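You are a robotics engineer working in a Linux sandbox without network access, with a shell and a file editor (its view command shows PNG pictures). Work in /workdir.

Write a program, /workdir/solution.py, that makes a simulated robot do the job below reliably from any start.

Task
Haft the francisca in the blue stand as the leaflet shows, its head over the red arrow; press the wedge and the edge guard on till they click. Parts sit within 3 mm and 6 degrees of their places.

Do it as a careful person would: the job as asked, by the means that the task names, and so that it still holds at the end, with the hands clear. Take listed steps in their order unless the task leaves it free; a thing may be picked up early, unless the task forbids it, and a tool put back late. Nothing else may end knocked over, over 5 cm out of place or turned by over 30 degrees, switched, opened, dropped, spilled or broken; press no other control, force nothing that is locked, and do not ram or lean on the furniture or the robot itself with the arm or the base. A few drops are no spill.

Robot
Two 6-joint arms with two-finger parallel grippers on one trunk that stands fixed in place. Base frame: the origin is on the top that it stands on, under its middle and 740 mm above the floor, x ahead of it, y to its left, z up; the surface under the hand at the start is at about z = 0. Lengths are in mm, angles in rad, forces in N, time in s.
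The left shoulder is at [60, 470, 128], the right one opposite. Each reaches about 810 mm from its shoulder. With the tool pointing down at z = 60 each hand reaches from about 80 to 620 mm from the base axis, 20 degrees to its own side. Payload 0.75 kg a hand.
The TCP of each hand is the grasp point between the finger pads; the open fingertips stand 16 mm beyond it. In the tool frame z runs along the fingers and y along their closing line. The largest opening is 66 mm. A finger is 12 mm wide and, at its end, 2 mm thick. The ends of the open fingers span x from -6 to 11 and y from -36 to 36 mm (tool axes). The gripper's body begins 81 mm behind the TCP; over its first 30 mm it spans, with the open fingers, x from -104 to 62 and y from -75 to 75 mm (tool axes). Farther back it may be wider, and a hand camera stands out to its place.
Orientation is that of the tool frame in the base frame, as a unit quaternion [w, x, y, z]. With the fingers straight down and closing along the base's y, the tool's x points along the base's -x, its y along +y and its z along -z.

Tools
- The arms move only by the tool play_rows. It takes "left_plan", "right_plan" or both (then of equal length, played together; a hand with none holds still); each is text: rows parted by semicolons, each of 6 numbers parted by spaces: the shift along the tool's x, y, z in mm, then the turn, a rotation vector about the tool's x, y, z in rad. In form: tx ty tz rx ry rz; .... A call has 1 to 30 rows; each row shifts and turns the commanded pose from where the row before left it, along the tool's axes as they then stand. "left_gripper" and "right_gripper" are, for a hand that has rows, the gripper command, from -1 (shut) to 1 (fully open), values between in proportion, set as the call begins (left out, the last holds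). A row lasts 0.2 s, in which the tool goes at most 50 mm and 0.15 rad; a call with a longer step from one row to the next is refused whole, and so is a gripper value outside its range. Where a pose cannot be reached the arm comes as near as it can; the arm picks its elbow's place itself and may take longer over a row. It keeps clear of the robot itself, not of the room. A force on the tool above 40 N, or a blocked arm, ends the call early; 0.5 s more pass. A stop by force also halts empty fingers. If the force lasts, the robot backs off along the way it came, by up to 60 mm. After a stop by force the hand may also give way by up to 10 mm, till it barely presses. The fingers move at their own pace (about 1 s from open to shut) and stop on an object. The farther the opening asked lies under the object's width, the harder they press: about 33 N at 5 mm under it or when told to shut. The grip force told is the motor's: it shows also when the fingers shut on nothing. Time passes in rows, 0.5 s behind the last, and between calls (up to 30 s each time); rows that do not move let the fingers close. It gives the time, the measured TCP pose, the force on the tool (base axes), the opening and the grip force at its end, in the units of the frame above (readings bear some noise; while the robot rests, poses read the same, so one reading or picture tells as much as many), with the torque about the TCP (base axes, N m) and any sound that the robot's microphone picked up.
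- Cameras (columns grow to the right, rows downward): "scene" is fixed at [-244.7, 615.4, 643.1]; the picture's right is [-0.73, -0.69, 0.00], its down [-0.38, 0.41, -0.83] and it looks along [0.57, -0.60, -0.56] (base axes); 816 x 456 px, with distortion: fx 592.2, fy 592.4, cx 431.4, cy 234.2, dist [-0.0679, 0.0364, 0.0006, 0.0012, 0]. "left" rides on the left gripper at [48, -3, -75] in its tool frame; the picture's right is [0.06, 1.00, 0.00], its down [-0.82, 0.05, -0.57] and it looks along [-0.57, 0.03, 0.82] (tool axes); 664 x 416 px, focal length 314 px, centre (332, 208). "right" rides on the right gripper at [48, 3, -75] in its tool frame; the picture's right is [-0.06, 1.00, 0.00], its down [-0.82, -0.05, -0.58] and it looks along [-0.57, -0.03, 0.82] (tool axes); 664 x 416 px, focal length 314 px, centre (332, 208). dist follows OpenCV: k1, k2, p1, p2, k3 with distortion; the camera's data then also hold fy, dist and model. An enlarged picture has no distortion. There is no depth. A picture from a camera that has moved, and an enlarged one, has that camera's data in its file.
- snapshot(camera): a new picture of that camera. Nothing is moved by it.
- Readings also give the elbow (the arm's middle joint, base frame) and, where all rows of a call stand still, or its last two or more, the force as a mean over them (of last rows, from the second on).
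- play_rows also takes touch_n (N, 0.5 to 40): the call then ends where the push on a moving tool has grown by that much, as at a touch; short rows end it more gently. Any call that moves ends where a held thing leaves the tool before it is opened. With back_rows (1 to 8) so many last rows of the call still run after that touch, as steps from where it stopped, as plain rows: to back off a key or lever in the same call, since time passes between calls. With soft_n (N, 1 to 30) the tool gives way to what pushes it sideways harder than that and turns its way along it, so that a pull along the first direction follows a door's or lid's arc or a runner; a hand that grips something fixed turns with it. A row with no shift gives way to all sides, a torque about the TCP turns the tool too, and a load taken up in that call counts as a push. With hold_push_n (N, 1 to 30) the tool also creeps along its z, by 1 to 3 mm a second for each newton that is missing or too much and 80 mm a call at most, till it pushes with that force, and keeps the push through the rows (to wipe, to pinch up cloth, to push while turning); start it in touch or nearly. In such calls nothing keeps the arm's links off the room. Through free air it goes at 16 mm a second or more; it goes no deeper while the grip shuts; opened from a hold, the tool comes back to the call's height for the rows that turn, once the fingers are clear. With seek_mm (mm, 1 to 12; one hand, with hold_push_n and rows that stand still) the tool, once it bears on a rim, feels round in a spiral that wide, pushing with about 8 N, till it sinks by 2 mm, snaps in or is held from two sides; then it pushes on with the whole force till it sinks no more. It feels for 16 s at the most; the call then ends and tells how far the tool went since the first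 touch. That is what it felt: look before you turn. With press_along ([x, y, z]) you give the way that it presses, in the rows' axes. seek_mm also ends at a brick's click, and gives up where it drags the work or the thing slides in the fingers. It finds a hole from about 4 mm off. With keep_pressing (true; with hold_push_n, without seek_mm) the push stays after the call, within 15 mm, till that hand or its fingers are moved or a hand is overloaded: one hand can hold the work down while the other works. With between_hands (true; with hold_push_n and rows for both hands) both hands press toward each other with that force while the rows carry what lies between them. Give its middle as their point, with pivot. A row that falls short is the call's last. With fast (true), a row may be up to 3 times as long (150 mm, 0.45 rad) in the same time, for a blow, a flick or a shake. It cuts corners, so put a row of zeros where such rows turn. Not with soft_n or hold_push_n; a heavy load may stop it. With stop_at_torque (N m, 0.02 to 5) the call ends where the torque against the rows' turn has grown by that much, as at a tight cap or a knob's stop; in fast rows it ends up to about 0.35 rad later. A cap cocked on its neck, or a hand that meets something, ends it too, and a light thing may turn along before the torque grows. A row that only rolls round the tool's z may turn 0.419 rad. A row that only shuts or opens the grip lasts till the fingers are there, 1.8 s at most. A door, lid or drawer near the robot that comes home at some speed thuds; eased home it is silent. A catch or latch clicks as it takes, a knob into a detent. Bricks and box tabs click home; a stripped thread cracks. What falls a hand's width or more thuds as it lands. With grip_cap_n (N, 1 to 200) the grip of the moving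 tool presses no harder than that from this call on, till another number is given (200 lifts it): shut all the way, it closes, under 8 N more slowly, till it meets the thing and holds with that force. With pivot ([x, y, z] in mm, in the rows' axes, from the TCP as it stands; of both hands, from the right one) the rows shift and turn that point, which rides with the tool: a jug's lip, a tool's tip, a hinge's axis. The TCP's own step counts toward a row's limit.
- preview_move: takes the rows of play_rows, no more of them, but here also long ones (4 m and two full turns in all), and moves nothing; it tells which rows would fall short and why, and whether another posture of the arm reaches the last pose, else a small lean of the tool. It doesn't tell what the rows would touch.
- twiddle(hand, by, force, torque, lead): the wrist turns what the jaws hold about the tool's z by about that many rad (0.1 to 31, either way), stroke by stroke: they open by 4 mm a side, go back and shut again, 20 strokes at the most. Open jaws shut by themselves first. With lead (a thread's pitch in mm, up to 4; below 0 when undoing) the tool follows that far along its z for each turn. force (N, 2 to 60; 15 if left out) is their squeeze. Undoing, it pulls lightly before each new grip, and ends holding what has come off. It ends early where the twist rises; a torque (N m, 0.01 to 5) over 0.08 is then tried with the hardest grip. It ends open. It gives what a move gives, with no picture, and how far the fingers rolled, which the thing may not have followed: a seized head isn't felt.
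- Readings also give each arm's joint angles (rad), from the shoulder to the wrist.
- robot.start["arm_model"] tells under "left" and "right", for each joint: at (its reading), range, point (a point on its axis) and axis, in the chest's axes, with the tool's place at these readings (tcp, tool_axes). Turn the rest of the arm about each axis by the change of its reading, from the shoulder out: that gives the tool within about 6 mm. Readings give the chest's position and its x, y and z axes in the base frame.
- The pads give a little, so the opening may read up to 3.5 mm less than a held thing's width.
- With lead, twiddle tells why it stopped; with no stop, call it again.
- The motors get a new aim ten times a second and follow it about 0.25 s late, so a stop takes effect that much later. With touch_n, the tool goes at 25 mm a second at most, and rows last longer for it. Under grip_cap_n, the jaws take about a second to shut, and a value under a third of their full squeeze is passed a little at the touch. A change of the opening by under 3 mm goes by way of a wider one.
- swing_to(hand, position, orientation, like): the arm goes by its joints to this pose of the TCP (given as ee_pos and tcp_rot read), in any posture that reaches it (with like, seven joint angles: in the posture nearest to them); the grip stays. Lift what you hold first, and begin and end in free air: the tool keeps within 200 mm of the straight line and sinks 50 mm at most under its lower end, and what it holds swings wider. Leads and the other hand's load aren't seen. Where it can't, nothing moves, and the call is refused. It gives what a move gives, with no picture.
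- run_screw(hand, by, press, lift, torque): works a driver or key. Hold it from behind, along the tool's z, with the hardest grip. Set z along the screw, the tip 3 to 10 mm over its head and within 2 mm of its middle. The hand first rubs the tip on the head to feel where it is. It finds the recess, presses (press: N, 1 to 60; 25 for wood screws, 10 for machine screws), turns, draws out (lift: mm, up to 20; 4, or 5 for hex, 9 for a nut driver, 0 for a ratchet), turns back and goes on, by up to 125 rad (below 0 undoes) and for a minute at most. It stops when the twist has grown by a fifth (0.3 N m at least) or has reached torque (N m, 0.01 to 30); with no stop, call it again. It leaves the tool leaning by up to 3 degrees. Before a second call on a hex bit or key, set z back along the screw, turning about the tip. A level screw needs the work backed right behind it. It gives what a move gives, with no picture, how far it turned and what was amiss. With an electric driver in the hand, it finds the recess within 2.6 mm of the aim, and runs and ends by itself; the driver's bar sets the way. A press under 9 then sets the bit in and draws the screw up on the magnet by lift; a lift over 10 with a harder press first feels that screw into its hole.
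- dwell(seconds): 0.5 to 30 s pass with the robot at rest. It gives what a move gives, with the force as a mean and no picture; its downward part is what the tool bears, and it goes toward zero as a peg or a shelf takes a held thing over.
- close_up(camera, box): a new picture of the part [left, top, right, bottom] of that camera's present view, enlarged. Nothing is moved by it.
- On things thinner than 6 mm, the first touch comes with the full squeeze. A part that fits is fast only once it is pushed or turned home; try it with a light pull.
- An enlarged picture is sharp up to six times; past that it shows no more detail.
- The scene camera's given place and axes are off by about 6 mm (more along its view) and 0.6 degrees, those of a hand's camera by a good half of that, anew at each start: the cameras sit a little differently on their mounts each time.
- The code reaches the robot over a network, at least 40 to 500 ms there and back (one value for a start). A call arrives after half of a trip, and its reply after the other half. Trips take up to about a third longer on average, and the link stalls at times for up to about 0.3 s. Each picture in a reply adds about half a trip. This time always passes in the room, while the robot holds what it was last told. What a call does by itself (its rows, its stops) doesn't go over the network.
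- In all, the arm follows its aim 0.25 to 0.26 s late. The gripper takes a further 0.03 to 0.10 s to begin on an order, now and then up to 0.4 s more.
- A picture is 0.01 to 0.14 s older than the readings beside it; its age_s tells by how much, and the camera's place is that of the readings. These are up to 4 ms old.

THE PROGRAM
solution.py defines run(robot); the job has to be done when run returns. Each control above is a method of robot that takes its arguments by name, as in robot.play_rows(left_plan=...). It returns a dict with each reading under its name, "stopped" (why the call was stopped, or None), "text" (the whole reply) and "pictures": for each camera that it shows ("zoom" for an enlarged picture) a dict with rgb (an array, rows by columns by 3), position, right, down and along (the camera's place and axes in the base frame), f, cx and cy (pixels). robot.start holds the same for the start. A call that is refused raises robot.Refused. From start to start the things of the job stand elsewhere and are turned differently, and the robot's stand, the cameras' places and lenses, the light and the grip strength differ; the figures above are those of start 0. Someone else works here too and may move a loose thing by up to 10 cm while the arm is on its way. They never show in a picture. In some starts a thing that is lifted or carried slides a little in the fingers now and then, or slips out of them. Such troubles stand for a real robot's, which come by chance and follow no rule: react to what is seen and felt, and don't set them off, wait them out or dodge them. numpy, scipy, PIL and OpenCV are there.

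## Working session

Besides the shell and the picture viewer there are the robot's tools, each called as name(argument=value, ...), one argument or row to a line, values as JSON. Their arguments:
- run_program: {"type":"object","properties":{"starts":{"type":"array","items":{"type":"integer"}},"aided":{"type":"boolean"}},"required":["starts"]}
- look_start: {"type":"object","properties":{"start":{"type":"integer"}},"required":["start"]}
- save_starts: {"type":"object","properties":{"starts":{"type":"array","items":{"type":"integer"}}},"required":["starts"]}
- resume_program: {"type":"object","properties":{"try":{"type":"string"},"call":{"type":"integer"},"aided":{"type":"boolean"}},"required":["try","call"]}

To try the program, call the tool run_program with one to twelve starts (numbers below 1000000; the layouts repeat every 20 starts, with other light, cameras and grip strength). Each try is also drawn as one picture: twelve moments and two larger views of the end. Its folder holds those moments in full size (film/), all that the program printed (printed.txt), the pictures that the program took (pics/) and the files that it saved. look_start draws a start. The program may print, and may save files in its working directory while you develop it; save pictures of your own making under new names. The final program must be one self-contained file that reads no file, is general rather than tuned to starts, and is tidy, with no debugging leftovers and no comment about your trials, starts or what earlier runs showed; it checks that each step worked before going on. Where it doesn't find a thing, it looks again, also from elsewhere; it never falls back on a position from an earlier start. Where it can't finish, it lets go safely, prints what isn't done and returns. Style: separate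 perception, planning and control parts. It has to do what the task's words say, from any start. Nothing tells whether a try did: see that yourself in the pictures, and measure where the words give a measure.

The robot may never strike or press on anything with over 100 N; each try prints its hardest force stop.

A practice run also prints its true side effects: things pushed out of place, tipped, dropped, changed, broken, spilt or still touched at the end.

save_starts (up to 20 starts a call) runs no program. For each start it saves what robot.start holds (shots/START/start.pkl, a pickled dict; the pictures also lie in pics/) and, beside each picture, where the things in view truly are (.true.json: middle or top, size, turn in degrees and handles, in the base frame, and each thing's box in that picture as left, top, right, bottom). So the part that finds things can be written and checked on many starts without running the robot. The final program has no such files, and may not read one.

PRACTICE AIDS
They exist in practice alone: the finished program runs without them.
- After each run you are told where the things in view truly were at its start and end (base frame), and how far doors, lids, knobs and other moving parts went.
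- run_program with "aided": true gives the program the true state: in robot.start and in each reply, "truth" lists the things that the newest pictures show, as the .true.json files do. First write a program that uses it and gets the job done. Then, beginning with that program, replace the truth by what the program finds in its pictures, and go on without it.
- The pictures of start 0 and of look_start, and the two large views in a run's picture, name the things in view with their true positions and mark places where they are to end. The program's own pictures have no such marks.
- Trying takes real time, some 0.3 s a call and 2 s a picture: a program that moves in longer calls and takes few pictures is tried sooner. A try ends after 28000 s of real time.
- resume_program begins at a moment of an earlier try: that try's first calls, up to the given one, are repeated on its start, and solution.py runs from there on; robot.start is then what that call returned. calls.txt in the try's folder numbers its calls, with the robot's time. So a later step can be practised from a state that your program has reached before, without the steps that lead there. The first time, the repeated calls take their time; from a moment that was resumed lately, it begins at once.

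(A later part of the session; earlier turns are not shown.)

```bash
cd /workdir/dev; cat src/d_fit.py src/d_paint.py src/e_world.py
```

```text
# ======================================================================================
# Perception: fitting the models to the edges in pictures
# ======================================================================================

class Node:
    """A pose in a chain of poses, with a Gaussian prior."""

    def __init__(self, t, mm=1.0, deg=1.0):
        self.t = t.copy()
        self.expect(t, mm, deg)

    def expect(self, t, mm, deg, pivot=None):
        """Sets the prior, with its spreads along and about the axes of the node before it, at a pivot."""
        axes = np.kron(np.eye(2), t[:3, :3])
        if pivot is not None:
            axes[:3, 3:] = cross(t[:3, :3].T, pivot - t[:3, 3]).T
        self.prior = t.copy()
        self.info = axes.T @ np.diag(1 / np.r_[np.ones(3) * mm, np.ones(3) * deg * DEG] ** 2) @ axes


def chain_pose(chain):
    t = np.eye(4)
    for node in chain:
        t = t @ node.t
    return t


class Body:
    """A mesh at the end of a chain of nodes."""

    def __init__(self, mesh, *chain):
        self.mesh, self.chain = mesh, list(chain)

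    @property
    def t(self):
        return chain_pose(self.chain)


class View:
    """A picture without distortion, its camera's chain of nodes, and what blocks the sight."""

    def __init__(self, picture, chain, blockers=()):
        rgb = picture["rgb"]
        self.f, self.centre = float(picture["f"]), np.array([picture["cx"], picture["cy"]], float) - 0.5
        if "dist" in picture:
            k = np.array([[self.f, 0, self.centre[0]], [0, picture["fy"], self.centre[1]], [0, 0, 1]])
            new = k.copy()
            new[1, 1] = self.f
            rgb = cv2.undistort(rgb, k, np.array(picture["dist"], float), None, new)
        self.rgb, self.size = rgb, np.array(rgb.shape[1::-1])
        self.smooth = cv2.GaussianBlur(rgb.astype(np.float32), (0, 0), 0.8)
        self.chain, self.blockers, self.table = list(chain), list(blockers), None

    @property
    def t(self):
        return chain_pose(self.chain)

    def paints(self):
        return paint_chances(self.smooth, self.table).astype(np.float16)

    def sample(self, layer, points):
        """A layer's values where these points show, 0 outside the picture."""
        pixels, depth = self.project(points)
        at = np.rint(np.clip(pixels, 0, self.size - 1)).astype(int)
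        return layer[at[..., 1], at[..., 0]] * (self.inside(pixels) & (depth > 20))

    def freeze(self, node):
        """Keeps the view usable after the robot has moved on, with its camera at this node."""
        self.chain, self.blockers = [node], [Body(body.mesh, Node(body.t)) for body in self.blockers]
        return self

    def pixels(self, local):
        return local[..., :2] / np.maximum(local[..., 2:], 1.0) * self.f + self.centre

    def project(self, points):
        local = apply(inv(self.t), points)
        return self.pixels(local), local[..., 2]

    def rays(self, pixels):
        local = (np.asarray(pixels, float) - self.centre) / self.f
        return np.concatenate([local, np.ones_like(local[..., :1])], -1) @ self.t[:3, :3].T

    def on_level(self, pixels, z):
        d, origin = self.rays(pixels), self.t[:3, 3]
        return origin + d * ((z - origin[2]) / np.minimum(d[..., 2], -1e-3))[..., None]

    def inside(self, pixels, border=0):
        return ((pixels >= border) & (pixels <= self.size - 1 - border)).all(-1)

    def may_show(self, body):
        pixel, depth = self.project(apply(body.t, body.mesh.middle))
        if depth < body.mesh.radius * 1.2:
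            return depth > -body.mesh.radius
        return bool(self.inside(pixel, -1.5 * self.f * body.mesh.radius / (depth - body.mesh.radius)))

    def facing(self, body):
        """A body's points in the camera's axes, and which of its triangles face the camera."""
        rel = inv(self.t) @ body.t
        return apply(rel, body.mesh.v), body.mesh.normal @ inv(rel)[:3, 3] > body.mesh.offset

    def triangles(self, bodies):
        found = [np.zeros((0, 3, 3))]
        for body in bodies:
            if self.may_show(body):
                local, front = self.facing(body)
                found.append(local[body.mesh.f[front]])
        return np.vstack(found)

    def shows(self, points, bodies=(), border=4):
        local = apply(inv(self.t), points)
        seen = (local[:, 2] > 20) & self.inside(self.pixels(local), border)
        seen[seen] = ~hidden(local[seen], self.triangles([*bodies, *self.blockers]))
        return seen


def hidden(points, triangles, slack=1.0):
    """Which points (camera axes) lie more than slack behind one of the triangles."""
    if not len(points) or not len(triangles):
        return np.zeros(len(points), bool)
    flat = points[:, :2] / points[:, 2:]
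    depth = triangles[:, :, 2]
    corner = triangles[:, :, :2] / np.maximum(depth, 1.0)[:, :, None]
    near = (depth.max(1) > 0) & (depth.min(1) < points[:, 2].max())
    near &= (depth.min(1) < 1) | ((corner.max(1) > flat.min(0)) & (corner.min(1) < flat.max(0))).all(1)
    a, b, c = (triangles[near, i] for i in range(3))
    sides = [cross(b, a), cross(c, b), cross(a, c)]
    rays = (points / np.linalg.norm(points, axis=1, keepdims=True)).astype(np.float32)
    within = rays @ sides[0].T.astype(np.float32) >= 0
    for side in sides[1:]:
        within &= rays @ side.T.astype(np.float32) >= 0
    i, k = np.nonzero(within)
    normal = sum(sides)[k]
    reach = (normal * a[k]).sum(1) / np.maximum((normal * rays[i]).sum(1), 1e-9)
    out = np.zeros(len(points), bool)
    out[i[reach < np.linalg.norm(points[i], axis=1) - slack]] = True
    return out


def edge_points(view, body, triangles, count):
    """Points on a body's visible edges (camera axes), their normals in the picture, their edges, their spacing."""
    mesh = body.mesh
    local, front = view.facing(body)
    fronts = front[mesh.sides].sum(1)
    edges = np.nonzero(((fronts == 1) | (fronts == 2) & mesh.sharp) & (local[mesh.edges, 2] > 10).all(1))[0]
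    a, b = local[mesh.edges[edges, 0]], local[mesh.edges[edges, 1]]
    pa, pb = view.pixels(a), view.pixels(b)
    keep = ((np.maximum(pa, pb) > 0) & (np.minimum(pa, pb) < view.size)).all(1)
    edges, a, b, along = edges[keep], a[keep], b[keep], (pb - pa)[keep]
    length = np.linalg.norm(along, axis=1) + 1e-9
    total = np.minimum(length, view.size[0]).sum()
    if total < 10:
        return np.zeros((0, 3)), np.zeros((0, 2)), edges[:0], 1.0
    spacing = max(total / count, 2.5)
    ends = np.cumsum(length)
    at = np.arange(spacing / 2, ends[-1], spacing)
    k = np.searchsorted(ends, at)
    share = ((ends[k] - at) / length[k])[:, None]
    points = a[k] * share + b[k] * (1 - share)
    normals = along[k][:, ::-1] * [1, -1] / length[k, None]
    seen = view.inside(view.pixels(points), 3)
    seen[seen] = ~hidden(points[seen], triangles)
    return points[seen], normals[seen], edges[k[seen]], spacing


def edge_peaks(view, pixels, normals, reach, keep=4):
    """Offsets along the normals, and strengths (0 to 1), of the picture's edges near these pixels."""
    stride = max(1.0, reach / 30)
    offsets = np.arange(-np.ceil(reach / stride) - 2, np.ceil(reach / stride) + 3) * stride
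    line = pixels[:, None] + normals[:, None] * offsets[None, :, None]
    profile = 0
    for side in (-2.0, 0.0, 2.0):
        at = (line + normals[:, None, ::-1] * [side, -side]).astype(np.float32)
        profile = profile + cv2.remap(view.smooth, at, None, cv2.INTER_LINEAR, borderMode=cv2.BORDER_REPLICATE) / 3
    slope = np.linalg.norm(profile[:, 2:] - profile[:, :-2], axis=2) / 2
    slope *= 80 / (30 + profile[:, 1:-1].mean(2))
    before, mid, after = slope[:, :-2], slope[:, 1:-1], slope[:, 2:]
    power = np.where((mid >= before) & (mid > after), mid ** 2 / (mid ** 2 + 9.0), 0)
    fine = offsets[2:-2] + stride * np.clip((after - before) / (2 * (2 * mid - before - after) + 1e-6), -0.5, 0.5)
    best = np.argsort(-power, axis=1)[:, :keep]
    return np.take_along_axis(fine, best, 1), np.take_along_axis(power, best, 1)


class Match:
    """The edges of one body in one view, with how they move with the free nodes and as the body swells."""

    def __init__(self, view, body, triangles, free, reach_mm, count):
        self.view, self.body = view, body
        self.points, self.normals, edges, spacing = edge_points(view, body, triangles, count)
        self.count = len(self.points)
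        if not self.count:
            return
        p, n = self.points, self.normals
        self.scale = view.f / np.median(p[:, 2])
        self.reach = float(np.clip(reach_mm * self.scale, 3, 90))
        self.offsets, self.power = edge_peaks(view, view.pixels(p), n, self.reach)
        self.noise = 0.5 + 0.06 * self.scale
        self.weight = min(1.0, spacing / 25) / (0.35 ** 2 + (0.12 * self.scale) ** 2)
        camera = view.t
        pull = np.c_[n, -(n * p[:, :2]).sum(1) / p[:, 2]] * (view.f / p[:, 2:]) @ camera[:3, :3].T
        world = apply(camera, p)
        self.swell, self.swelling = 0.0, (pull @ body.t[:3, :3] * body.mesh.outward[edges]).sum(1) * body.mesh.slack
        self.jac = np.zeros((self.count, 6 * len(free)))
        for sign, chain in ((1, body.chain), (-1, view.chain)):
            frame = np.eye(4)
            for node in chain:
                frame = frame @ node.t
                if node in free:
                    k, g = 6 * free.index(node), pull @ frame[:3, :3]
                    self.jac[:, k:k + 6] += sign * np.c_[g, cross(apply(inv(frame), world), g)]

    def equations(self, change, width):
        """The normal equations for the nodes' change, at a tolerance from 1 (wide) to 0 (tight)."""
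        sigma = self.noise * (max(self.reach / 2, self.noise) / self.noise) ** width
        moved = self.jac @ change
        miss = (self.offsets - (moved + self.swell * self.swelling)[:, None]) / sigma
        like = self.power * np.exp(-0.5 * miss ** 2)
        total = like.sum(1)
        self.support = like.max(1)
        want = (like * self.offsets).sum(1) / (total + 1e-9)
        weight = self.weight * total / (total + 0.25) * (self.noise / sigma) ** 0.7
        share = weight * self.swelling / (weight @ self.swelling ** 2 + 1)
        self.swell = share @ (want - moved)
        weighted = self.jac.T * weight - np.outer(self.jac.T @ (weight * self.swelling), share)
        return weighted @ self.jac, weighted @ want


class Fit:
    """Moves the free nodes so that the bodies' edges fall on the edges in the views."""

    def __init__(self, views, bodies, free, reaches=(6, 3, 1.2), others=(), count=260):
        self.free = free = list(free)
        for reach in reaches:
            self.matches = []
            for view in views:
                triangles = view.triangles(dict.fromkeys([*bodies, *others, *view.blockers]))
                found = [Match(view, b, triangles, free, reach, count) for b in bodies if view.may_show(b)]
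                self.matches += [m for m in found if m.count]
            prior = np.zeros((6 * len(free),) * 2)
            for k, node in enumerate(free):
                prior[6 * k:6 * k + 6, 6 * k:6 * k + 6] = node.info
            home = np.concatenate([gap(node.t, node.prior) for node in free] + [[]])
            change = np.zeros(len(home))
            for width in (1, 0.85, 0.7, 0.55, 0.4, 0.25, 0.1, 0, 0):
                self.info, pull = prior, prior @ home
                for m in self.matches:
                    info, want = m.equations(change, width)
                    self.info, pull = self.info + info, pull + want
                change = np.linalg.solve(self.info, pull)
            for k, node in enumerate(free):
                node.t = step(node.t, change[6 * k:6 * k + 6])

    def support(self, body=None, view=None):
        """The share of the expected edges that the pictures bear out."""
        parts = [m.support for m in self.matches if body in (None, m.body) and view in (None, m.view)]
        return float(np.concatenate(parts).mean()) if parts else 0.0

    def seen(self, body=None, view=None):
        return sum(m.count for m in self.matches if body in (None, m.body) and view in (None, m.view))

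    def covariance(self, node):
        k = 6 * self.free.index(node)
        return np.linalg.inv(self.info)[k:k + 6, k:k + 6]


def edge_maps(view, shrink):
    """How strong the picture's edges are in each of eight directions, at a reduced size."""
    small = cv2.resize(view.smooth, None, fx=1 / shrink, fy=1 / shrink, interpolation=cv2.INTER_AREA)
    gx, gy = (cv2.Sobel(small, cv2.CV_32F, *d) / 8 for d in ((1, 0), (0, 1)))
    gain = (80 / (30 + small.mean(2))) ** 2
    xx, xy, yy = ((a * b).sum(2) * gain for a, b in ((gx, gx), (gx, gy), (gy, gy)))
    maps = []
    for a in np.arange(8) * np.pi / 8:
        across = np.cos(a) ** 2 * xx + np.sin(2 * a) * xy + np.sin(a) ** 2 * yy
        strength = np.maximum(across - 3 * (xx + yy - across), 0)
        strength = cv2.dilate((strength / (strength + 12)).astype(np.float32), np.ones((2, 2)))
        maps.append(cv2.GaussianBlur(strength, (0, 0), 0.8))
    return np.array(maps)


def best_shift(view, bodies, span, rolls=(0.0,), others=(), shrink=2.0):
    """The shift (pixels) and roll of the picture that lay the bodies' edges best on its edges."""
    triangles = view.triangles(dict.fromkeys([*bodies, *others, *view.blockers]))
    found = [edge_points(view, b, triangles, 200) for b in bodies if view.may_show(b)]
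    if sum(len(f[0]) for f in found) < 20:
        return np.zeros(2), 0.0, 0.0
    pixels = view.pixels(np.vstack([f[0] for f in found])) - view.centre
    normals = np.vstack([f[1] for f in found])
    n = int(np.ceil(span / shrink))
    maps = edge_maps(view, shrink)
    maps = np.pad(maps, ((0, 0), (2 * n, 2 * n), (2 * n, 2 * n)), constant_values=0.2)
    grid = np.arange(-n, n + 1)
    doubt = 0.04 * (grid[:, None] ** 2 + grid ** 2) / n ** 2
    best = (np.zeros(2), 0.0, -1.0)
    for roll in rolls:
        at = np.rint((pixels @ rot_z(roll)[:2, :2].T + view.centre + 0.5) / shrink - 0.5).astype(int) + n
        at = np.clip(at, 0, np.array(maps.shape[:0:-1]) - 2 * n - 1)
        bins = np.rint((np.arctan2(normals[:, 1], normals[:, 0]) + roll) * 8 / np.pi).astype(int) % 8
        score = sum(maps[k, v:v + 2 * n + 1, u:u + 2 * n + 1] for k, (u, v) in zip(bins, at)) / len(at) - doubt
        v, u = np.unravel_index(score.argmax(), score.shape)
        if score[v, u] > best[2]:
            best = (np.array([u - n, v - n]) * shrink, roll, float(score[v, u]))
    return best


# ======================================================================================
# Perception: telling the materials by their colour
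# ======================================================================================

# A colour is log(red / green), log(blue / green) and log(green), each less that of the table.
# A paint covers a stretch of the first two, with a width, and a range of the third.
SHADES = [(WOOD, (-0.02, 0.04), (0.08, -0.14), 0.03, (-1.0, 1.0)),
< truncated lines 315-324 >
...0.65), 0.09, (-2.8, -1.0)),
          (RED, (0.58, 0.28), (1.15, 0.18), 0.08, (-2.0, 0.0)),
          (RED, (0.72, 0.05), (1.02, -0.08), 0.10, (-2.8, -0.8))]


def colours(rgb):
    red, green, blue = np.moveaxis(np.log(rgb + np.float32(4)), -1, 0)
    return np.stack([red - green, blue - green, green], -1)


def paint_chances(rgb, table):
    """For each paint and pixel, the chance that the pixel shows that paint."""
    u, v, light = np.moveaxis(colours(rgb) - np.float32(table), -1, 0)
    noise = (1.2 / (rgb[..., 1] + 4)) ** 2
    like = np.zeros((RED + 1, *u.shape), np.float32)
    for paint, (u0, v0), (u1, v1), width, (low, high) in SHADES:
        du, dv = u1 - u0, v1 - v0
        along = np.clip(((u - u0) * du + (v - v0) * dv) / (du * du + dv * dv), 0, 1)
        miss = ((u - u0 - along * du) ** 2 + (v - v0 - along * dv) ** 2) / (width ** 2 + noise)
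        miss += ((light - np.clip(light, low, high)) / 0.2) ** 2
        like[paint] = np.maximum(like[paint], (1 + miss / 6) ** -4)
    return like / (like.sum(0) + 0.002)


def silhouette(shape, triangles):
    """A mask of these triangles, given in pixels."""
    mask = np.zeros(shape, np.uint8)
    for corners in np.rint(np.clip(triangles, -4000, 4000) * 8).astype(np.int32):
        cv2.fillConvexPoly(mask, corners, 1, cv2.LINE_8, 3)
    return mask


def covered(view, bodies, grow):
    """The pixels of a view that these bodies take up, with a border of grow mm."""
    mask = np.zeros(view.rgb.shape[:2], bool)
    for body in bodies:
        triangles = view.triangles([body])
        triangles = triangles[(triangles[:, :, 2] > 10).all(1)]
        if len(triangles):
            size = 2 * int(grow * view.f / np.median(triangles[:, :, 2])) + 3
            mask |= cv2.dilate(silhouette(mask.shape, view.pixels(triangles)), np.ones((size, size))) > 0
    return mask


class Patch:
    """What speaks for and against a paint round a point, seen square on from a view's camera."""

    SCALE = 1.25

    def __init__(self, view, point, radius, paint, explained, blockers):
        local = apply(inv(view.t), point)
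        turn, self.size = turn_onto(Z, local), 2 * int(radius * self.SCALE)
        self.from_room, self.f = inv(view.t @ pose(rot=turn)), self.SCALE * np.linalg.norm(local)
        across = (np.arange(self.size) - self.size / 2) / self.f
        rays = np.dstack([*np.meshgrid(across, across), np.ones((self.size, self.size))]) @ turn.T
        weights = np.float32([-1] * BLACK + [0] + [-0.2] * 3)
        weights[paint] = 1
        weights[RUST] = {RED: 0.4, WALNUT: 0.8}.get(paint, weights[RUST])
        at, free = view.pixels(rays * 100).astype(np.float32), ~covered(view, explained, 1.5)
        evidence, self.open = (cv2.remap(layer * free, at, None, cv2.INTER_LINEAR)
                               for layer in (np.tensordot(weights, view.paints, 1), 1 - np.float32(view.paints[BLACK])))
        coarse = rays[2::4, 2::4]
        blocked = hidden(coarse.reshape(-1, 3) * np.linalg.norm(local), view.triangles([*blockers, *view.blockers]), 40)
        clear = cv2.resize(np.float32(~blocked.reshape(coarse.shape[:2])), evidence.shape)
        self.evidence, self.open = evidence * clear, self.open * clear

    def pixels(self, points):
        local = apply(self.from_room, points)
        return local[..., :2] / local[..., 2:] * self.f + self.size / 2

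    def outline(self, mesh, t):
        """A mesh's silhouette and the patch's pixel at its corner."""
        front = mesh.normal @ inv(self.from_room @ t)[:3, 3] > mesh.offset
        pixels = self.pixels(apply(t, mesh.v))
        corner = np.floor(pixels.min(0))
        shape = np.ceil(pixels.max(0) - corner).astype(int)[::-1] + 1
        return silhouette(shape, (pixels - corner)[mesh.f[front]]).astype(np.float32), corner

    def sums(self, layer, mesh, t, shifts):
        """The sums of a layer (in square mm) over the silhouettes of a mesh at a pose with each shift."""
        mask, corner = self.outline(mesh, t)
        middle = apply(t, mesh.middle)
        at = np.rint(corner + self.pixels(middle + shifts) - self.pixels(middle)).astype(int)
        low, size = at.min(0) - 1, np.ptp(at, axis=0) + mask.shape[::-1] + 2
        window = cv2.warpAffine(layer, np.c_[np.eye(2), -low].astype(float), tuple(size), flags=cv2.INTER_NEAREST)
        sums = cv2.dilate(cv2.matchTemplate(window, mask, cv2.TM_CCORR), np.ones((3, 3)))
        return sums[at[:, 1] - low[1], at[:, 0] - low[0]] / self.SCALE ** 2

    def agreement(self, mesh, t):
        """How well (-1 to 1) the paint fills a mesh's silhouette, and the share of that which is in sight."""
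        whole, seen, paint = (self.sums(layer, mesh, t, np.zeros((1, 3)))[0]
                              for layer in (np.ones_like(self.open), self.open, self.evidence))
        return paint / max(seen, 1.0), seen / max(whole, 1.0)


# ======================================================================================
# What is known of the robot and the room
# ======================================================================================

class Calibration:
    """How a hand truly stands for its joint readings: a Kalman filter on its offsets.

    The state holds six joint offsets, the offset of the arm's base, that of the tool,
    and an offset of the tool that holds only near the posture at which it was seen.
    """

    SPREAD = np.r_[np.array([1.0, 1.0, 1.0, 2.5, 2.0, 3.0]) * DEG,
                   [6.0] * 3, [0.4 * DEG] * 3, [0.4] * 3, [0.3 * DEG] * 3, [0.8] * 3, [0.25 * DEG] * 3]

    def __init__(self, side):
        self.side, self.mean, self.cov = side, np.zeros(24), np.diag(self.SPREAD ** 2)

    def frames(self):
        shoulder = pose(SHOULDER[self.side])
        return step(shoulder, self.mean[6:12]) @ inv(shoulder), step(pose(), self.mean[12:18] + self.mean[18:])

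    def tool(self, q):
        base, tool = self.frames()
        return base @ forward(self.side, q + self.mean[:6]) @ tool

    def joints(self, t):
        base, tool = self.frames()
        return inverse(self.side, inv(base) @ t @ inv(tool)) - self.mean[:6]

    def slopes(self, q):
        t = self.tool(q)
        base = np.eye(6)
        base[:3, 3:] = cross(np.eye(3), t[:3, 3] - SHOULDER[self.side]).T
        own = np.kron(np.eye(2), t[:3, :3].T)
        return np.hstack([own @ jacobian(self.side, q + self.mean[:6]), own @ base, np.eye(6), np.eye(6)])

    def node(self, node, q):
        """Sets a node to the tool's pose, with its uncertainty."""
        slopes = self.slopes(q)
        node.t = node.prior = self.tool(q)
        node.info = np.linalg.inv(slopes @ self.cov @ slopes.T)

    def learn(self, node, q, covariance):
        """Takes over what a fit has made of the tool's node."""
        gain = self.cov @ self.slopes(q).T @ node.info
        self.mean = self.mean + gain @ gap(node.prior, node.t)
        self.cov = self.cov - gain @ (np.linalg.inv(node.info) - covariance) @ gain.T
        self.node(node, q)

    def travel(self, way, spread=1.0):
        """Lets the local offset fade over a way of the joints (rad)."""
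        keep = np.r_[np.ones(18), np.full(6, np.exp(-way / 0.6))]
        self.mean = self.mean * keep
        self.cov = self.cov * np.outer(keep, keep) + np.diag((1 - keep ** 2) * (spread * self.SPREAD) ** 2)


class ArmState:
    """An arm as it stands now: joint readings, true tool pose, opening, and what it holds."""

    def __init__(self, side, reading, picture):
        self.side, self.calibration, self.held, self.q = side, Calibration(side), None, None
        self.node, self.fingers = Node(pose()), [Node(pose()), Node(pose())]
        self.links = [Node(pose()), Node(pose()), self.node]
        self.tips = [Body(mesh, self.node, finger) for mesh, finger in zip(FINGER_TIPS, self.fingers)]
        self.roots = [Body(mesh, self.node, finger) for mesh, finger in zip(FINGER_ROOTS, self.fingers)]
        self.bodies = [Body(mesh, link) for mesh, link in zip(LINK_MESHES, self.links)]
        self.update(reading)
        self.told_mount = inv(forward(side, self.q)) @ camera_pose(picture)
        self.mount = Node(self.told_mount, 3, 0.3)

    def update(self, reading):
        w, x, y, z = reading[self.side + "_tcp_rot"]
        self.width = float(reading[self.side + "_gripper_width"])
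        self.force = np.array(reading[self.side + "_force"], float)
        self.move(pose(reading[self.side + "_ee_pos"], Rotation.from_quat([x, y, z, w]).as_matrix()))

    def move(self, told):
        q = inverse(self.side, told)
        if self.q is not None:
            self.calibration.travel(np.abs(q - self.q).max(), 2.5 if self.held and self.held.kind == "head" else 1.0)
        self.q = q
        self.calibration.node(self.node, q)
        self.links[0].t, self.links[1].t, _ = arm_frames(self.side, self.posture)
        for finger, sign in zip(self.fingers, (1, -1)):
            finger.t = pose((0, sign * self.width / 2, 0))

    @property
    def t(self):
        return self.node.t

    @property
    def doubt(self):
        """The spread (rad) of the tool's orientation."""
        return np.sqrt(np.diag(np.linalg.inv(self.node.info))[3:].max())

    @property
    def posture(self):
        """The joint angles at which a flawless arm would have its tool where this one's is."""
        return inverse(self.side, self.t)

    def solids(self):
        return arm_solids(self.side, self.t, self.width)

    def hold(self, part):
        """Takes a part to be between the pads, where it can slide and swivel but hardly turn otherwise."""
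        part.put(part.t, [self.node])
        part.node.expect(part.node.t, 2, [0.8, 4, 0.8], PAD)
        self.held = part

    def let_go(self):
        self.held.put(self.held.t)
        self.held = None


def arm_solids(side, tool, opening):
    half = opening / 2 + 24
    fingers = [Solid(-26, 32, -half, half, -81, -30), Solid(-12, 16, -half + 6, half - 6, -30, 16)]
    frames = (*arm_frames(side, inverse(side, tool))[:2], tool, tool)
    return [solid.moved(t) for t, solids in zip(frames, LINK_SOLIDS + (fingers,)) for solid in solids]


class Part(Body):
    """One of the things to be put together. Its pose hangs from the room, a hand or the part that carries it."""

    def __init__(self, kind, base, home, gates, out=Z):
        """Its seat is the pose home on a base, entered against out through openings at the distances in gates."""
        self.kind, self.node = kind, Node(pose())
        super().__init__(MESHES[kind], self.node)
        self.base, self.home, self.gates, self.out = base, home, gates, out
        self.paint, self.moves = self.mesh.paint[0], 0
        self.known = self.examined = self.fitted = False

    def put(self, t, parents=(), mm=1.0, deg=1.0):
        """Sets the part's pose in the room, from now on riding with the parents."""
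        self.chain, self.known = [*parents, self.node], True
        self.node.t = inv(chain_pose(parents)) @ t
        self.node.expect(self.node.t, mm, deg)

    def solids(self, t=None):
        return [solid.moved(self.t if t is None else t) for solid in SOLIDS[self.kind]]

    def seat(self, short=0.0):
        """The part's pose this far short of its seat, on its base as that stands or is going to."""
        pending = isinstance(self.base, Part) and not self.base.fitted
        return (self.base.seat() if pending else self.base.t) @ shifted(self.home, short * self.out)

    def relabel(self, symmetry):
        self.node.t = self.node.t @ symmetry
        self.node.prior = self.node.prior @ symmetry
        axes = np.kron(np.eye(2), symmetry[:3, :3])
        self.node.info = axes.T @ self.node.info @ axes

    def mount(self, short=0.0):
        """Takes the part to sit on its base, this far short of its seat, with the play that it has there."""
        self.put(self.seat(short), self.base.chain)
        tilt = 0.8 if self.kind == "haft" else 2.0
        self.node.expect(self.node.t, 0.7 + 1.5 * self.out, [tilt, tilt, 3])


def assembly(stand):
    """The parts in the leaflet's order."""
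    def on_haft(kind, z, levels):
        return Part(kind, haft, pose((0, 0, z)), [level - z - MESHES[kind].low[2] for level in levels])
    haft = Part("haft", stand, pose((0, 0, -44), rot_z(-np.pi / 2)), [60.0])
    sleeves = [on_haft(kind, z, (HAFT_TIP, HAFT_SHOULDER)) for kind, z in (("ring", 75), ("grip", 127), ("ring", 179))]
    collar, head, wedge = (on_haft(kind, z, [HAFT_TIP]) for kind, z in (("collar", 249.5), ("head", 263.5), ("wedge", 287)))
    return [haft, *sleeves, collar, head, wedge, Part("guard", head, pose((116, 0, 39), rot_y(np.pi / 2)), [19.0], X)]


class World:
    def __init__(self, reading, pictures):
        self.arms = {side: ArmState(side, reading, pictures[side]) for side in HANDS}
        self.scene = Node(camera_pose(pictures["scene"]), 10, 0.8)
        self.stand, self.leaflet, self.unknown, self.sounds = Node(pose()), None, [], []
        self.fixtures = [Body(mesh, self.stand) for mesh in FIXTURES.values()]
        self.trunk = Body(TRUNK_MESH)
        self.parts = assembly(self.fixtures[0])

    def update(self, reading):
        for arm in self.arms.values():
            arm.update(reading)

    def known_parts(self, but=()):
        return [part for part in self.parts if part.known and part not in but]

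    def fitted_parts(self):
        return [part for part in self.parts if part.fitted]

    def explained(self, paint, but=()):
        """The known things that could be taken for a part of this paint, or hide it."""
        return self.known_parts(but) + [Body(ARROW, self.stand)] * int(paint == RED)

    def fixture_solids(self):
        return [solid.moved(self.stand.t) for solid in FIXTURE_SOLIDS]

    def fixed_solids(self):
        leaflet = [solid.moved(self.leaflet.t) for solid in LEAFLET_SOLIDS] if self.leaflet else []
        return [TABLE, *WALLS, *TRUNK, *ARM_BASES, *leaflet, *self.fixture_solids()]

    def ground(self, points):
        """The height of the table or fixture under each point."""
        heights = np.zeros(len(points))
        for solid in self.fixture_solids():
            top = solid.t[2, 3] + solid.half[2]
            heights = np.maximum(heights, top * (solid.distance(points * [1, 1, 0] + (top - 1) * Z) < 0))
        return heights

    def solids(self, but=()):
        return self.fixed_solids() + self.unknown + [s for part in self.known_parts(but) for s in part.solids()]

    def blockers(self, camera):
        """What may stand in a camera's sight, other than the things of the job."""
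        found = [self.trunk] + ([self.leaflet] if self.leaflet else [])
        for side, arm in self.arms.items():
            found += arm.tips + arm.roots + (arm.bodies[:2] if side == camera else arm.bodies)
        return found


def camera_pose(picture):
    u, _, v = np.linalg.svd(np.c_[picture["right"], picture["down"], picture["along"]])
    return pose(picture["position"], u @ v)
```

```bash
cd /workdir/dev; sed -n 1,25p src/d_paint.py; cat src/f_eyes.py src/f_find.py
```

```text
# ======================================================================================
# Perception: telling the materials by their colour
# ======================================================================================

# A colour is log(red / green), log(blue / green) and log(green), each less that of the table.
# A paint covers a stretch of the first two, with a width, and a range of the third.
SHADES = [(WOOD, (-0.02, 0.04), (0.08, -0.14), 0.03, (-1.0, 1.0)),
          (WALNUT, (0.01, 0.17), (0.09, 0.04), 0.03, (-1.6, -0.15)),
          (BLUE, (-0.45, 0.53), (-0.27, 0.42), 0.035, (-1.5, 0.1)),
          (PAPER, (-0.18, 0.30), (-0.16, 0.28), 0.025, (0.1, 1.2)),
          (STEEL, (-0.24, 0.44), (-0.14, 0.30), 0.03, (-1.0, 1.0)),
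          (BLACK, (-0.20, 0.38), (0.02, -0.02), 0.05, (-4.0, -1.1)),
          (BLACK, (-0.75, 0.15), (-0.35, -0.1), 0.1, (-3.0, 0.0)),
          (BRASS, (0.08, -0.42), (0.30, -1.50), 0.08, (-1.8, 0.3)),
          (BRASS, (-0.20, -0.08), (0.06, -0.50), 0.05, (0.0, 1.2)),
          (RUST, (0.24, 0.06), (0.60, -0.80), 0.055, (-2.5, 0.4)),
          (RUST, (0.58, -0.35), (0.85, -0.65), 0.09, (-2.8, -1.0)),
          (RED, (0.58, 0.28), (1.15, 0.18), 0.08, (-2.0, 0.0)),
          (RED, (0.72, 0.05), (1.02, -0.08), 0.10, (-2.8, -0.8))]


def colours(rgb):
    red, green, blue = np.moveaxis(np.log(rgb + np.float32(4)), -1, 0)


# ======================================================================================
# Perception: taking pictures and measuring in them
# ======================================================================================

class Eyes:
    """Takes pictures, and keeps the table's colour as each camera sees it."""

    SPOTS = spread(0, 500, -440, 440, 0, 26, 45)

    def __init__(self, robot, world):
        self.robot, self.world, self.samples = robot, world, {camera: np.zeros((0, 3)) for camera in (*HANDS, "scene")}

    def chain(self, camera):
        arm = self.world.arms.get(camera)
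        return [arm.node, arm.mount] if arm else [self.world.scene]

    def view(self, camera, picture=None):
        picture = picture or self.robot.snapshot(camera=camera)["pictures"][camera]
        arm = self.world.arms.get(camera)
        if arm:
            arm.move(camera_pose(picture) @ inv(arm.told_mount))
        view = View(picture, self.chain(camera), self.world.blockers(camera))
        if len(self.samples[camera]) < 2500:
            spots = self.SPOTS[self.world.ground(self.SPOTS) == 0]
            u, v = np.rint(view.project(spots[view.shows(spots)])[0]).astype(int).T
            self.samples[camera] = np.vstack([self.samples[camera], colours(view.smooth[v, u])])
        view.table = np.median(self.samples[camera], 0) if len(self.samples[camera]) else np.zeros(3)
        return view

    def zoom(self, camera, points, border=15.0):
        """An enlarged view of these points with a border (mm) round them."""
        lens = self.robot.start["pictures"][camera]
        size = np.array(lens["rgb"].shape[1::-1])
        local = apply(inv(chain_pose(self.chain(camera))), points)
        pixels = local[:, :2] / np.maximum(local[:, 2:], 10) * lens["f"] + [lens["cx"], lens["cy"]]
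        span = np.ptp(pixels, axis=0) + 2 * border * lens["f"] / max(local[:, 2].mean(), 10)
        half = size / 2 * np.clip((span / size).max(), 1 / 5, 1)
        middle = np.clip((pixels.min(0) + pixels.max(0)) / 2, half, size - half)
        corners = [int(v) for v in (*(middle - half), *(middle + half))]
        return self.view(camera, self.robot.close_up(camera=camera, box=corners)["pictures"]["zoom"])

    def learn(self, fit):
        """Takes what a fit says of the hands into their calibration."""
        for arm in self.world.arms.values():
            if arm.node in fit.free:
                arm.calibration.learn(arm.node, arm.q, fit.covariance(arm.node))

    def find_mount(self, side, view):
        """Finds how a hand's camera sits from where its finger tips show."""
        arm = self.world.arms[side]
        shift, _, _ = best_shift(view, arm.tips, 30)
        arm.mount.t = step(arm.mount.t, np.r_[-shift / view.f * 80, 0, 0, 0, 0])
        Fit([view], arm.tips, [arm.mount], (4, 2, 1))

    def locate_hand(self, side, view):
        """Finds a hand's true pose from the fixtures in its camera's view, and tells whether that worked."""
        arm, fixtures = self.world.arms[side], self.world.fixtures
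        doubt = arm.doubt
        for span in ([3 * doubt] if doubt > 0.6 * DEG else []) + [2 * DEG]:
            rolls = np.arange(-span, span, 1.5 * DEG) if span > 2 * DEG else [0.0]
            shift, roll, _ = best_shift(view, fixtures, view.f * span * 1.1, rolls, self.world.known_parts())
            turn = view.t[:3, :3] @ [shift[1] / view.f, -shift[0] / view.f, -roll]
            arm.node.t = turned(arm.node.t, turn, view.t[:3, 3])
        fit = Fit([view], fixtures, [arm.node], (10, 5, 2.5, 1.5), self.world.known_parts())
        good = fit.support() > 0.45 and fit.seen() > 100
        if good:
            self.learn(fit)
        arm.calibration.node(arm.node, arm.q)
        return good

    def measure(self, views, bodies, nodes):
        """Fits the bodies and the fixtures, with these nodes and the hands that look free to move."""
        arms = [arm for arm in self.world.arms.values() if any(view.chain[0] is arm.node for view in views)]
        tips = [tip for arm in arms for tip in arm.tips] if len(arms) > 1 else []
        fit = Fit(views, bodies + self.world.fixtures + tips, [arm.node for arm in arms] + nodes, (5, 3, 1.5, 1),
                  self.world.known_parts())
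        return fit

    def paint_fill(self, view, part):
        """How well (-1 to 1) a part's paint fills its outline in a view."""
        others = self.world.known_parts([part])
        patch = Patch(view, apply(part.t, part.mesh.middle), min(part.mesh.radius * 1.3, 90), part.paint, [], others)
        fill, seen = patch.agreement(part.mesh, part.t)
        return fill


# ======================================================================================
# Perception: finding the things
# ======================================================================================

def frame(x0, x1, y0, y1, z, nx, ny):
    return np.vstack([spread(x0, x1, y0, y1, z, nx, 2), spread(x0, x1, y0, y1, z, 2, ny)])


STAND_MARKS = [(BLUE, 2, spread(-38, 38, -85, 30, 8, 3, 6)), (RED, 1, spread(0, 0, -88, -52, 8, 1, 4)),
               (WOOD, 1, frame(-62, 62, -127, 72, 0, 4, 6)),
               (WALNUT, 1, frame(-60, 70, 150, 330, 10, 4, 5)), (WOOD, 0.5, frame(-84, 94, 126, 354, 0, 4, 5)),
               (WALNUT, 1, frame(-80, 70, -395, -225, 10, 4, 5)), (WOOD, 0.5, frame(-104, 94, -419, -201, 0, 4, 5))]
LEAFLET_MARKS = [(PAPER, 1, apply(PANEL, frame(-198, 198, 14, 280, 0, 10, 7)[:, [0, 2, 1]])),
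                 (PAPER, -1, apply(PANEL, frame(-226, 226, -16, 309, 0, 10, 7)[:, [0, 2, 1]]))]
HALF_CIRCLE = rot_z(np.linspace(-90, 90, 9) * DEG)[:, :, 0]
FOOT_MARKS = [(WOOD, -1, np.vstack([HALF_CIRCLE[1:-1] * 48 + z * Z for z in (8, 22, 36)])),
              (WOOD, 1, np.vstack([HALF_CIRCLE * 56, spread(0, 0, -56, 56, 25, 1, 2)]))]


def best_place(views, marks, xs, ys, yaws):
    """The place on the table at which marks of given paints agree best with the views, and how well (to 1)."""
    places, layers, found = np.array(list(itertools.product(xs, ys, [0.0]))), [], []
    for view in views:
        clear = ~covered(view, view.blockers, 6)
        layers += [(view, (np.float32(view.paints[paint]) * 2 - 1) * clear * weight, clear * abs(weight), points)
                   for paint, weight, points in marks]
    for yaw in yaws:
        score = sum(view.sample(layer, places[:, None] + points @ rot_z(yaw).T).mean(1) for view, layer, _, points in layers)
        found.append((score.max(), pose(places[score.argmax()], rot_z(yaw))))
    score, t = max(found, key=first)
    return score / (0.3 + sum(view.sample(clear, apply(t, points)).mean() for view, _, clear, points in layers)), t


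def set_on_table(node, t, mm, deg):
    node.t = t
    node.expect(t, [mm, mm, 0.1], [0.02, 0.02, deg])


def without(view, body):
    other = copy.copy(view)
    other.blockers = [blocker for blocker in view.blockers if blocker.mesh is not body.mesh]
    return other


def find_stand(world, views):
    """Finds the stand with its boards in views of the scene camera, which is first set right by the trunk's foot."""
    bare, camera = [without(view, world.trunk) for view in views], world.scene
    camera.t = camera.prior
    eye = camera.t[:3, 3]
    score, foot = best_place(bare, FOOT_MARKS, range(-60, 61, 3), range(-60, 61, 3), [np.arctan2(eye[1], eye[0])])
    if score > 0.3:
        camera.t = turned(camera.t, log_rot(turn_onto(foot[:3, 3] - eye, -eye)), eye)
    score, t = best_place(views, STAND_MARKS, range(120, 560, 9), range(-250, 260, 9), np.arange(-40, 41, 2.5) * DEG)
    set_on_table(world.stand, t, 20, 3)
    Fit(views, world.fixtures, [world.stand], (12, 6))
    fit = Fit(bare, [*world.fixtures, Body(TRUNK_FOOT)], [world.stand, camera], (8, 5, 3))
    return score > 0.3 and fit.support() > 0.35


def find_leaflet(world, views):
    yaws = np.arange(-150, -29, 5) * DEG
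    score, t = best_place(views, LEAFLET_MARKS, range(250, 700, 12), range(-500, 510, 12), yaws)
    if score > 0.4:
        world.leaflet = Body(LEAFLET, Node(t))
        set_on_table(world.leaflet.chain[0], t, 20, 4)
        Fit(views, [world.leaflet], world.leaflet.chain, (20, 10, 5))
    return score > 0.4


LYING, ON_END = rot_x(np.pi / 2), rot_y(np.pi / 2)
RESTS = {"haft": [LYING, LYING @ rot_z(np.pi)], "ring": [np.eye(3), LYING], "grip": [np.eye(3), LYING],
         "collar": [np.eye(3), LYING], "head": [LYING, LYING.T], "wedge": [LYING, LYING.T],
         "guard": [np.eye(3), LYING, ON_END]}


def shift_grid(reach, spacing, heights):
    steps = np.arange(-reach, reach + 0.1, spacing)
    return np.array(list(itertools.product(steps, steps, heights)), float)


def lay(mesh, patches, rot, middle, shifts):
    """The best of the shifted places for a mesh that is turned so and rests near the table, with its score."""
    t = pose(middle - rot @ mesh.middle, rot)
    lowest = apply(t, mesh.v)[:, 2].min()
    t[2, 3] += np.clip(lowest, 0, 24) - lowest
    score = sum(patch.sums(patch.evidence, mesh, t, shifts) for patch in patches)
    score -= 1e6 * (np.clip(lowest, 0, 24) + shifts[:, 2] < -2.5)
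    return score.max(), shifted(t, shifts[score.argmax()])


def best_lie(kind, patches, point):
    """The pose in which a part's silhouettes fit the patches best: as it would rest, or tilted from there."""
    mesh, near = MESHES[kind], shift_grid(6, 1.5, (-4, -2, 0, 2, 4))
    wide = shift_grid(3 * int(8 + mesh.radius / 15), 3, (0, 4, 9, 15))
    yaws = np.arange(0, 360 if kind in PLACES else 180, 15) * DEG
    found = []
    for rest in RESTS[kind]:
        _, t = max((lay(mesh, patches, rot_z(yaw) @ rest, point * [1, 1, -9], wide) for yaw in yaws), key=first)
        best = lay(mesh, patches, t[:3, :3], apply(t, mesh.middle), near)
        for axes, angles, share in (([Z], (8, 4), 1.0), ([X, Y, Z], (20, 10, 5), 0.95)):
            for angle in angles:
                for _ in range(4):
                    t = best[1]
                    tried = max((lay(mesh, patches, exp_rot(sign * axis * angle * DEG) @ t[:3, :3],
                                     apply(t, mesh.middle), near) for axis in axes for sign in (1, -1)), key=first)
                    if tried[0] <= best[0] + 1:
                        break
                    best = tried
            found.append((best[0] - (1 - share) * abs(best[0]), best[1]))
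    return max(found, key=first)


class Finder:
    """Gathers views of the table and finds the missing parts in them by colour, outline and edges."""

    def __init__(self, world):
        self.world, self.wide, self.close, self.tried = world, [], [], []
        self.loose, self.blobs = functools.cache(self.unexplained), functools.cache(self.find_blobs)

    def missing(self):
        return [part for part in self.world.parts if not part.known]

    def unexplained(self, view, paint):
        """Where a view shows a paint that no known part accounts for."""
        return (view.paints[paint] > 0.5) & ~covered(view, self.world.explained(paint), 3.5)

    def find_blobs(self, view):
        """Paint and place (at the height of a low part) of the unexplained blots, the largest first."""
        free, found = ~covered(view, [self.world.leaflet] if self.world.leaflet else [], 4), []
        for paint in sorted({part.paint for part in self.missing()}):
            mask = np.uint8(self.loose(view, paint) & free)
            count, labels = cv2.connectedComponents(cv2.morphologyEx(mask, cv2.MORPH_CLOSE, np.ones((4, 4))))
            areas, us, vs = (np.bincount(labels[rows, columns], weights, count) for weights in (None, columns, rows))
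            for k in np.nonzero(areas > 12)[0]:
                point = view.on_level(np.array([us[k], vs[k]]) / areas[k], 18)
                area = areas[k] * (view.project(point)[1] / view.f) ** 2
                if 70 < area < 12000 and -110 < point[0] < 680 and abs(point[1]) < 600:
                    found.append((area, paint, point))
        return [(paint, point) for _, paint, point in sorted(found, key=first, reverse=True)]

    def votes(self, paint, points):
        """For each wide view and point: how much of the paint lies round it, or -1 where it is out of sight."""
        found = []
        for view in self.wide:
            table = cv2.integral(np.uint8(self.loose(view, paint)))
            pixels, depth = view.project(points)
            half = 20 * view.f / np.maximum(depth, 50)[:, None]
            (u0, v0), (u1, v1) = (np.clip(pixels + s * half, 0, view.size).astype(int).T for s in (-1, 1))
            share = (table[v1, u1] + table[v0, u0] - table[v0, u1] - table[v1, u0]) / (4 * half[:, 0] ** 2)
            found.append(np.where(view.shows(points, self.world.known_parts()) & (depth < 1200), share, -1))
        return np.array(found)

    def sightings(self):
        """The blots that the views agree on: paint, point, and the views that show it."""
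        found = []
        for view in self.wide[::-1]:
            for paint, point in self.blobs(view):
                if any(paint == other and np.linalg.norm(point - at) < 20 for other, at, _ in found):
                    continue
                points = view.on_level(view.project(point)[0], np.arange(6.0, 62, 5))
                votes = self.votes(paint, points)
                k = np.where(votes < 0, 0, np.sqrt(np.abs(votes)) - 0.2).sum(0).argmax()
                views = [other for other, vote in zip(self.wide, votes[:, k]) if vote > 0.05]
                if len(views) > 0.55 * (votes[:, k] >= 0).sum():
                    found.append((paint, points[k], views))
        return found

    def sharpest(self, point, views):
        """Up to four views of a point, from unlike sides and enlarged where there are such."""
        def room(view):
            pixel, depth = view.project(point)
            return view.f / depth * view.inside(pixel, 22 * view.f / depth) + 0.01
        rest = [max([view] + [near for near in self.close if near.chain == view.chain], key=room) for view in views]
        chosen = []
        while rest and len(chosen) < 4:
            view = max(rest, key=lambda v: np.sqrt(room(v)) * min([1.0] + [parting(point, v, c) for c in chosen]))
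            rest.remove(view)
            chosen.append(view)
        return chosen

    def identify(self, paint, point, views):
        """Tries the missing parts of a paint at a point, and notes the one that fits."""
        world, parts = self.world, {part.kind: part for part in self.missing() if part.paint == paint}
        kinds = [kind for kind, mesh in MESHES.items() if mesh.paint[0] == paint and (kind in parts or kind not in PLACES)]
        radius = max(MESHES[kind].radius for kind in kinds) * 1.2 + 45
        patches = [Patch(view, point, radius, paint, world.explained(paint), world.known_parts()) for view in views]
        found = [(*best_lie(kind, patches, point), kind) for kind in kinds]
        for kind in set(kinds) & set(PLACES):
            t = world.stand.t @ PLACES[kind]
            if np.linalg.norm(apply(t, MESHES[kind].middle) - point) < MESHES[kind].radius:
                found.append((sum(patch.sums(patch.evidence, MESHES[kind], t, np.zeros((1, 3)))[0] for patch in patches), t, kind))
        _, t, kind = max(found, key=first)
        fill, seen = np.array([patch.agreement(MESHES[kind], t) for patch in patches]).T
        if kind not in parts or np.sort(seen)[-2] < 0.5 or fill @ seen < 0.5 * seen.sum():
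            return False
        part, cameras = parts[kind], list(dict.fromkeys(view.chain[0] for view in views))
        part.put(t, mm=2.5, deg=7)
        best_guess(views, part, [t], world.known_parts() + world.fixtures, cameras)
        turn_spine(part, views)
        self.loose.cache_clear()
        self.blobs.cache_clear()
        return True

    def solve(self):
        """Places all missing parts that the views tell enough about. Returns the sightings that are left."""
        while self.missing():
            left = self.sightings()
            for paint, point, views in left:
                tried = any(count == len(views) and np.linalg.norm(point - at) < 15 for at, count in self.tried)
                if not tried and max(parting(point, a, b) for a in views for b in views) > 18 * DEG:
                    if self.identify(paint, point, self.sharpest(point, views)):
                        break
                    self.tried.append((point, len(views)))
            else:
                return left
        return []


def parting(point, a, b):
    """The angle between two views of a point."""
    return angle_between(a.t[:3, 3] - point, b.t[:3, 3] - point)


RIVETS = np.array([[(x + dx, 7.5, 7 + dz) for dx in range(-3, 4) for dz in range(-2, 3)] for x in (-36, 0, 36)])


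def spine_evidence(guard, views):
    """Above 0 where the yellow rivets show on the side that is taken for the guard's spine."""
    evidence = 0.5 * guard.t[2, 2]
    for view in views:
        eye = unit(apply(inv(guard.t), view.t[:3, 3]))
        yellow = np.clip(view.table[1] - colours(view.smooth)[..., 1] - 0.1, 0, 0.4)
        for sign in (1, -1):
            rivets = view.sample(yellow, apply(guard.t, RIVETS * [1, np.sign(eye[1]), sign]))
            evidence += sign * rivets.max(1).sum() * min(2 * abs(eye[1]), 1)
    return evidence


def turn_spine(guard, views):
    """Turns the guard's model over where the views tell so: its outline is the same both ways up."""
    if guard.kind == "guard" and spine_evidence(guard, views) < 0:
        guard.put(guard.t @ HALF_TURNS[2], mm=2, deg=5)


def rolls(part):
    """The poses that a part may have if it is an oval tube, which looks much alike when rolled."""
    return [part.t @ pose(rot=rot_z(a * DEG)) for a in ((0, 45, 90, 135) if part.kind in TUBES else (0,))]


def slips(part, tool):
    """The poses into which a part may have slid or turned between the pads."""
    pad = apply(tool, PAD)
    return [shifted(turned(part.t, tool[:3, 1] * angle * DEG, pad), tool[:3, :3] @ [x, 0, z])
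            for angle in (0, 12, -12, 25, -25, 40, -40) for x in (0, 8, -8) for z in (0, 8, -8)]


def best_guess(views, part, guesses, others, cameras=()):
    """Fits a part from each guess and leaves it at the fit that the edges bear out best, or at the first."""
    found, starts = [], [camera.t for camera in cameras]
    for k, t in enumerate(guesses):
        part.node.t = part.node.prior = inv(chain_pose(part.chain[:-1])) @ t
        support = Fit(views, [part], [part.node, *cameras], (5, 2.5, 1.2), others, 160).support()
        found.append((support + 0.03 * (k == 0), part.node.t))
        for camera, start in zip(cameras, starts):
            camera.t = start
    support, part.node.t = max(found, key=first)
    part.node.prior = part.node.t
    return support


def lay_flat(world, part):
    """Sets an upright part down flat where it is nearly so, has even ground and leans on no other part."""
    t, mesh = part.t, part.mesh
    up = t[:3, 2] * np.sign(t[2, 2])
    flat = turned(t, log_rot(turn_onto(up, Z)), t[:3, 3])
    points = apply(flat, mesh.v)
    ground = world.ground(points)
    rise = ground.max() - points[:, 2].min()
    others = [solid for other in world.known_parts([part]) for solid in other.solids()]
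    if (angle_between(up, Z) * mesh.radius < 5.5 and np.ptp(ground) < 1 and abs(rise) < 7
            and clearance(apply(t, PART_POINTS[part.kind]), others) > 3):
        part.put(shifted(flat, rise * Z), mm=[3, 3, 0.3], deg=[0.5, 0.5, 8])
```

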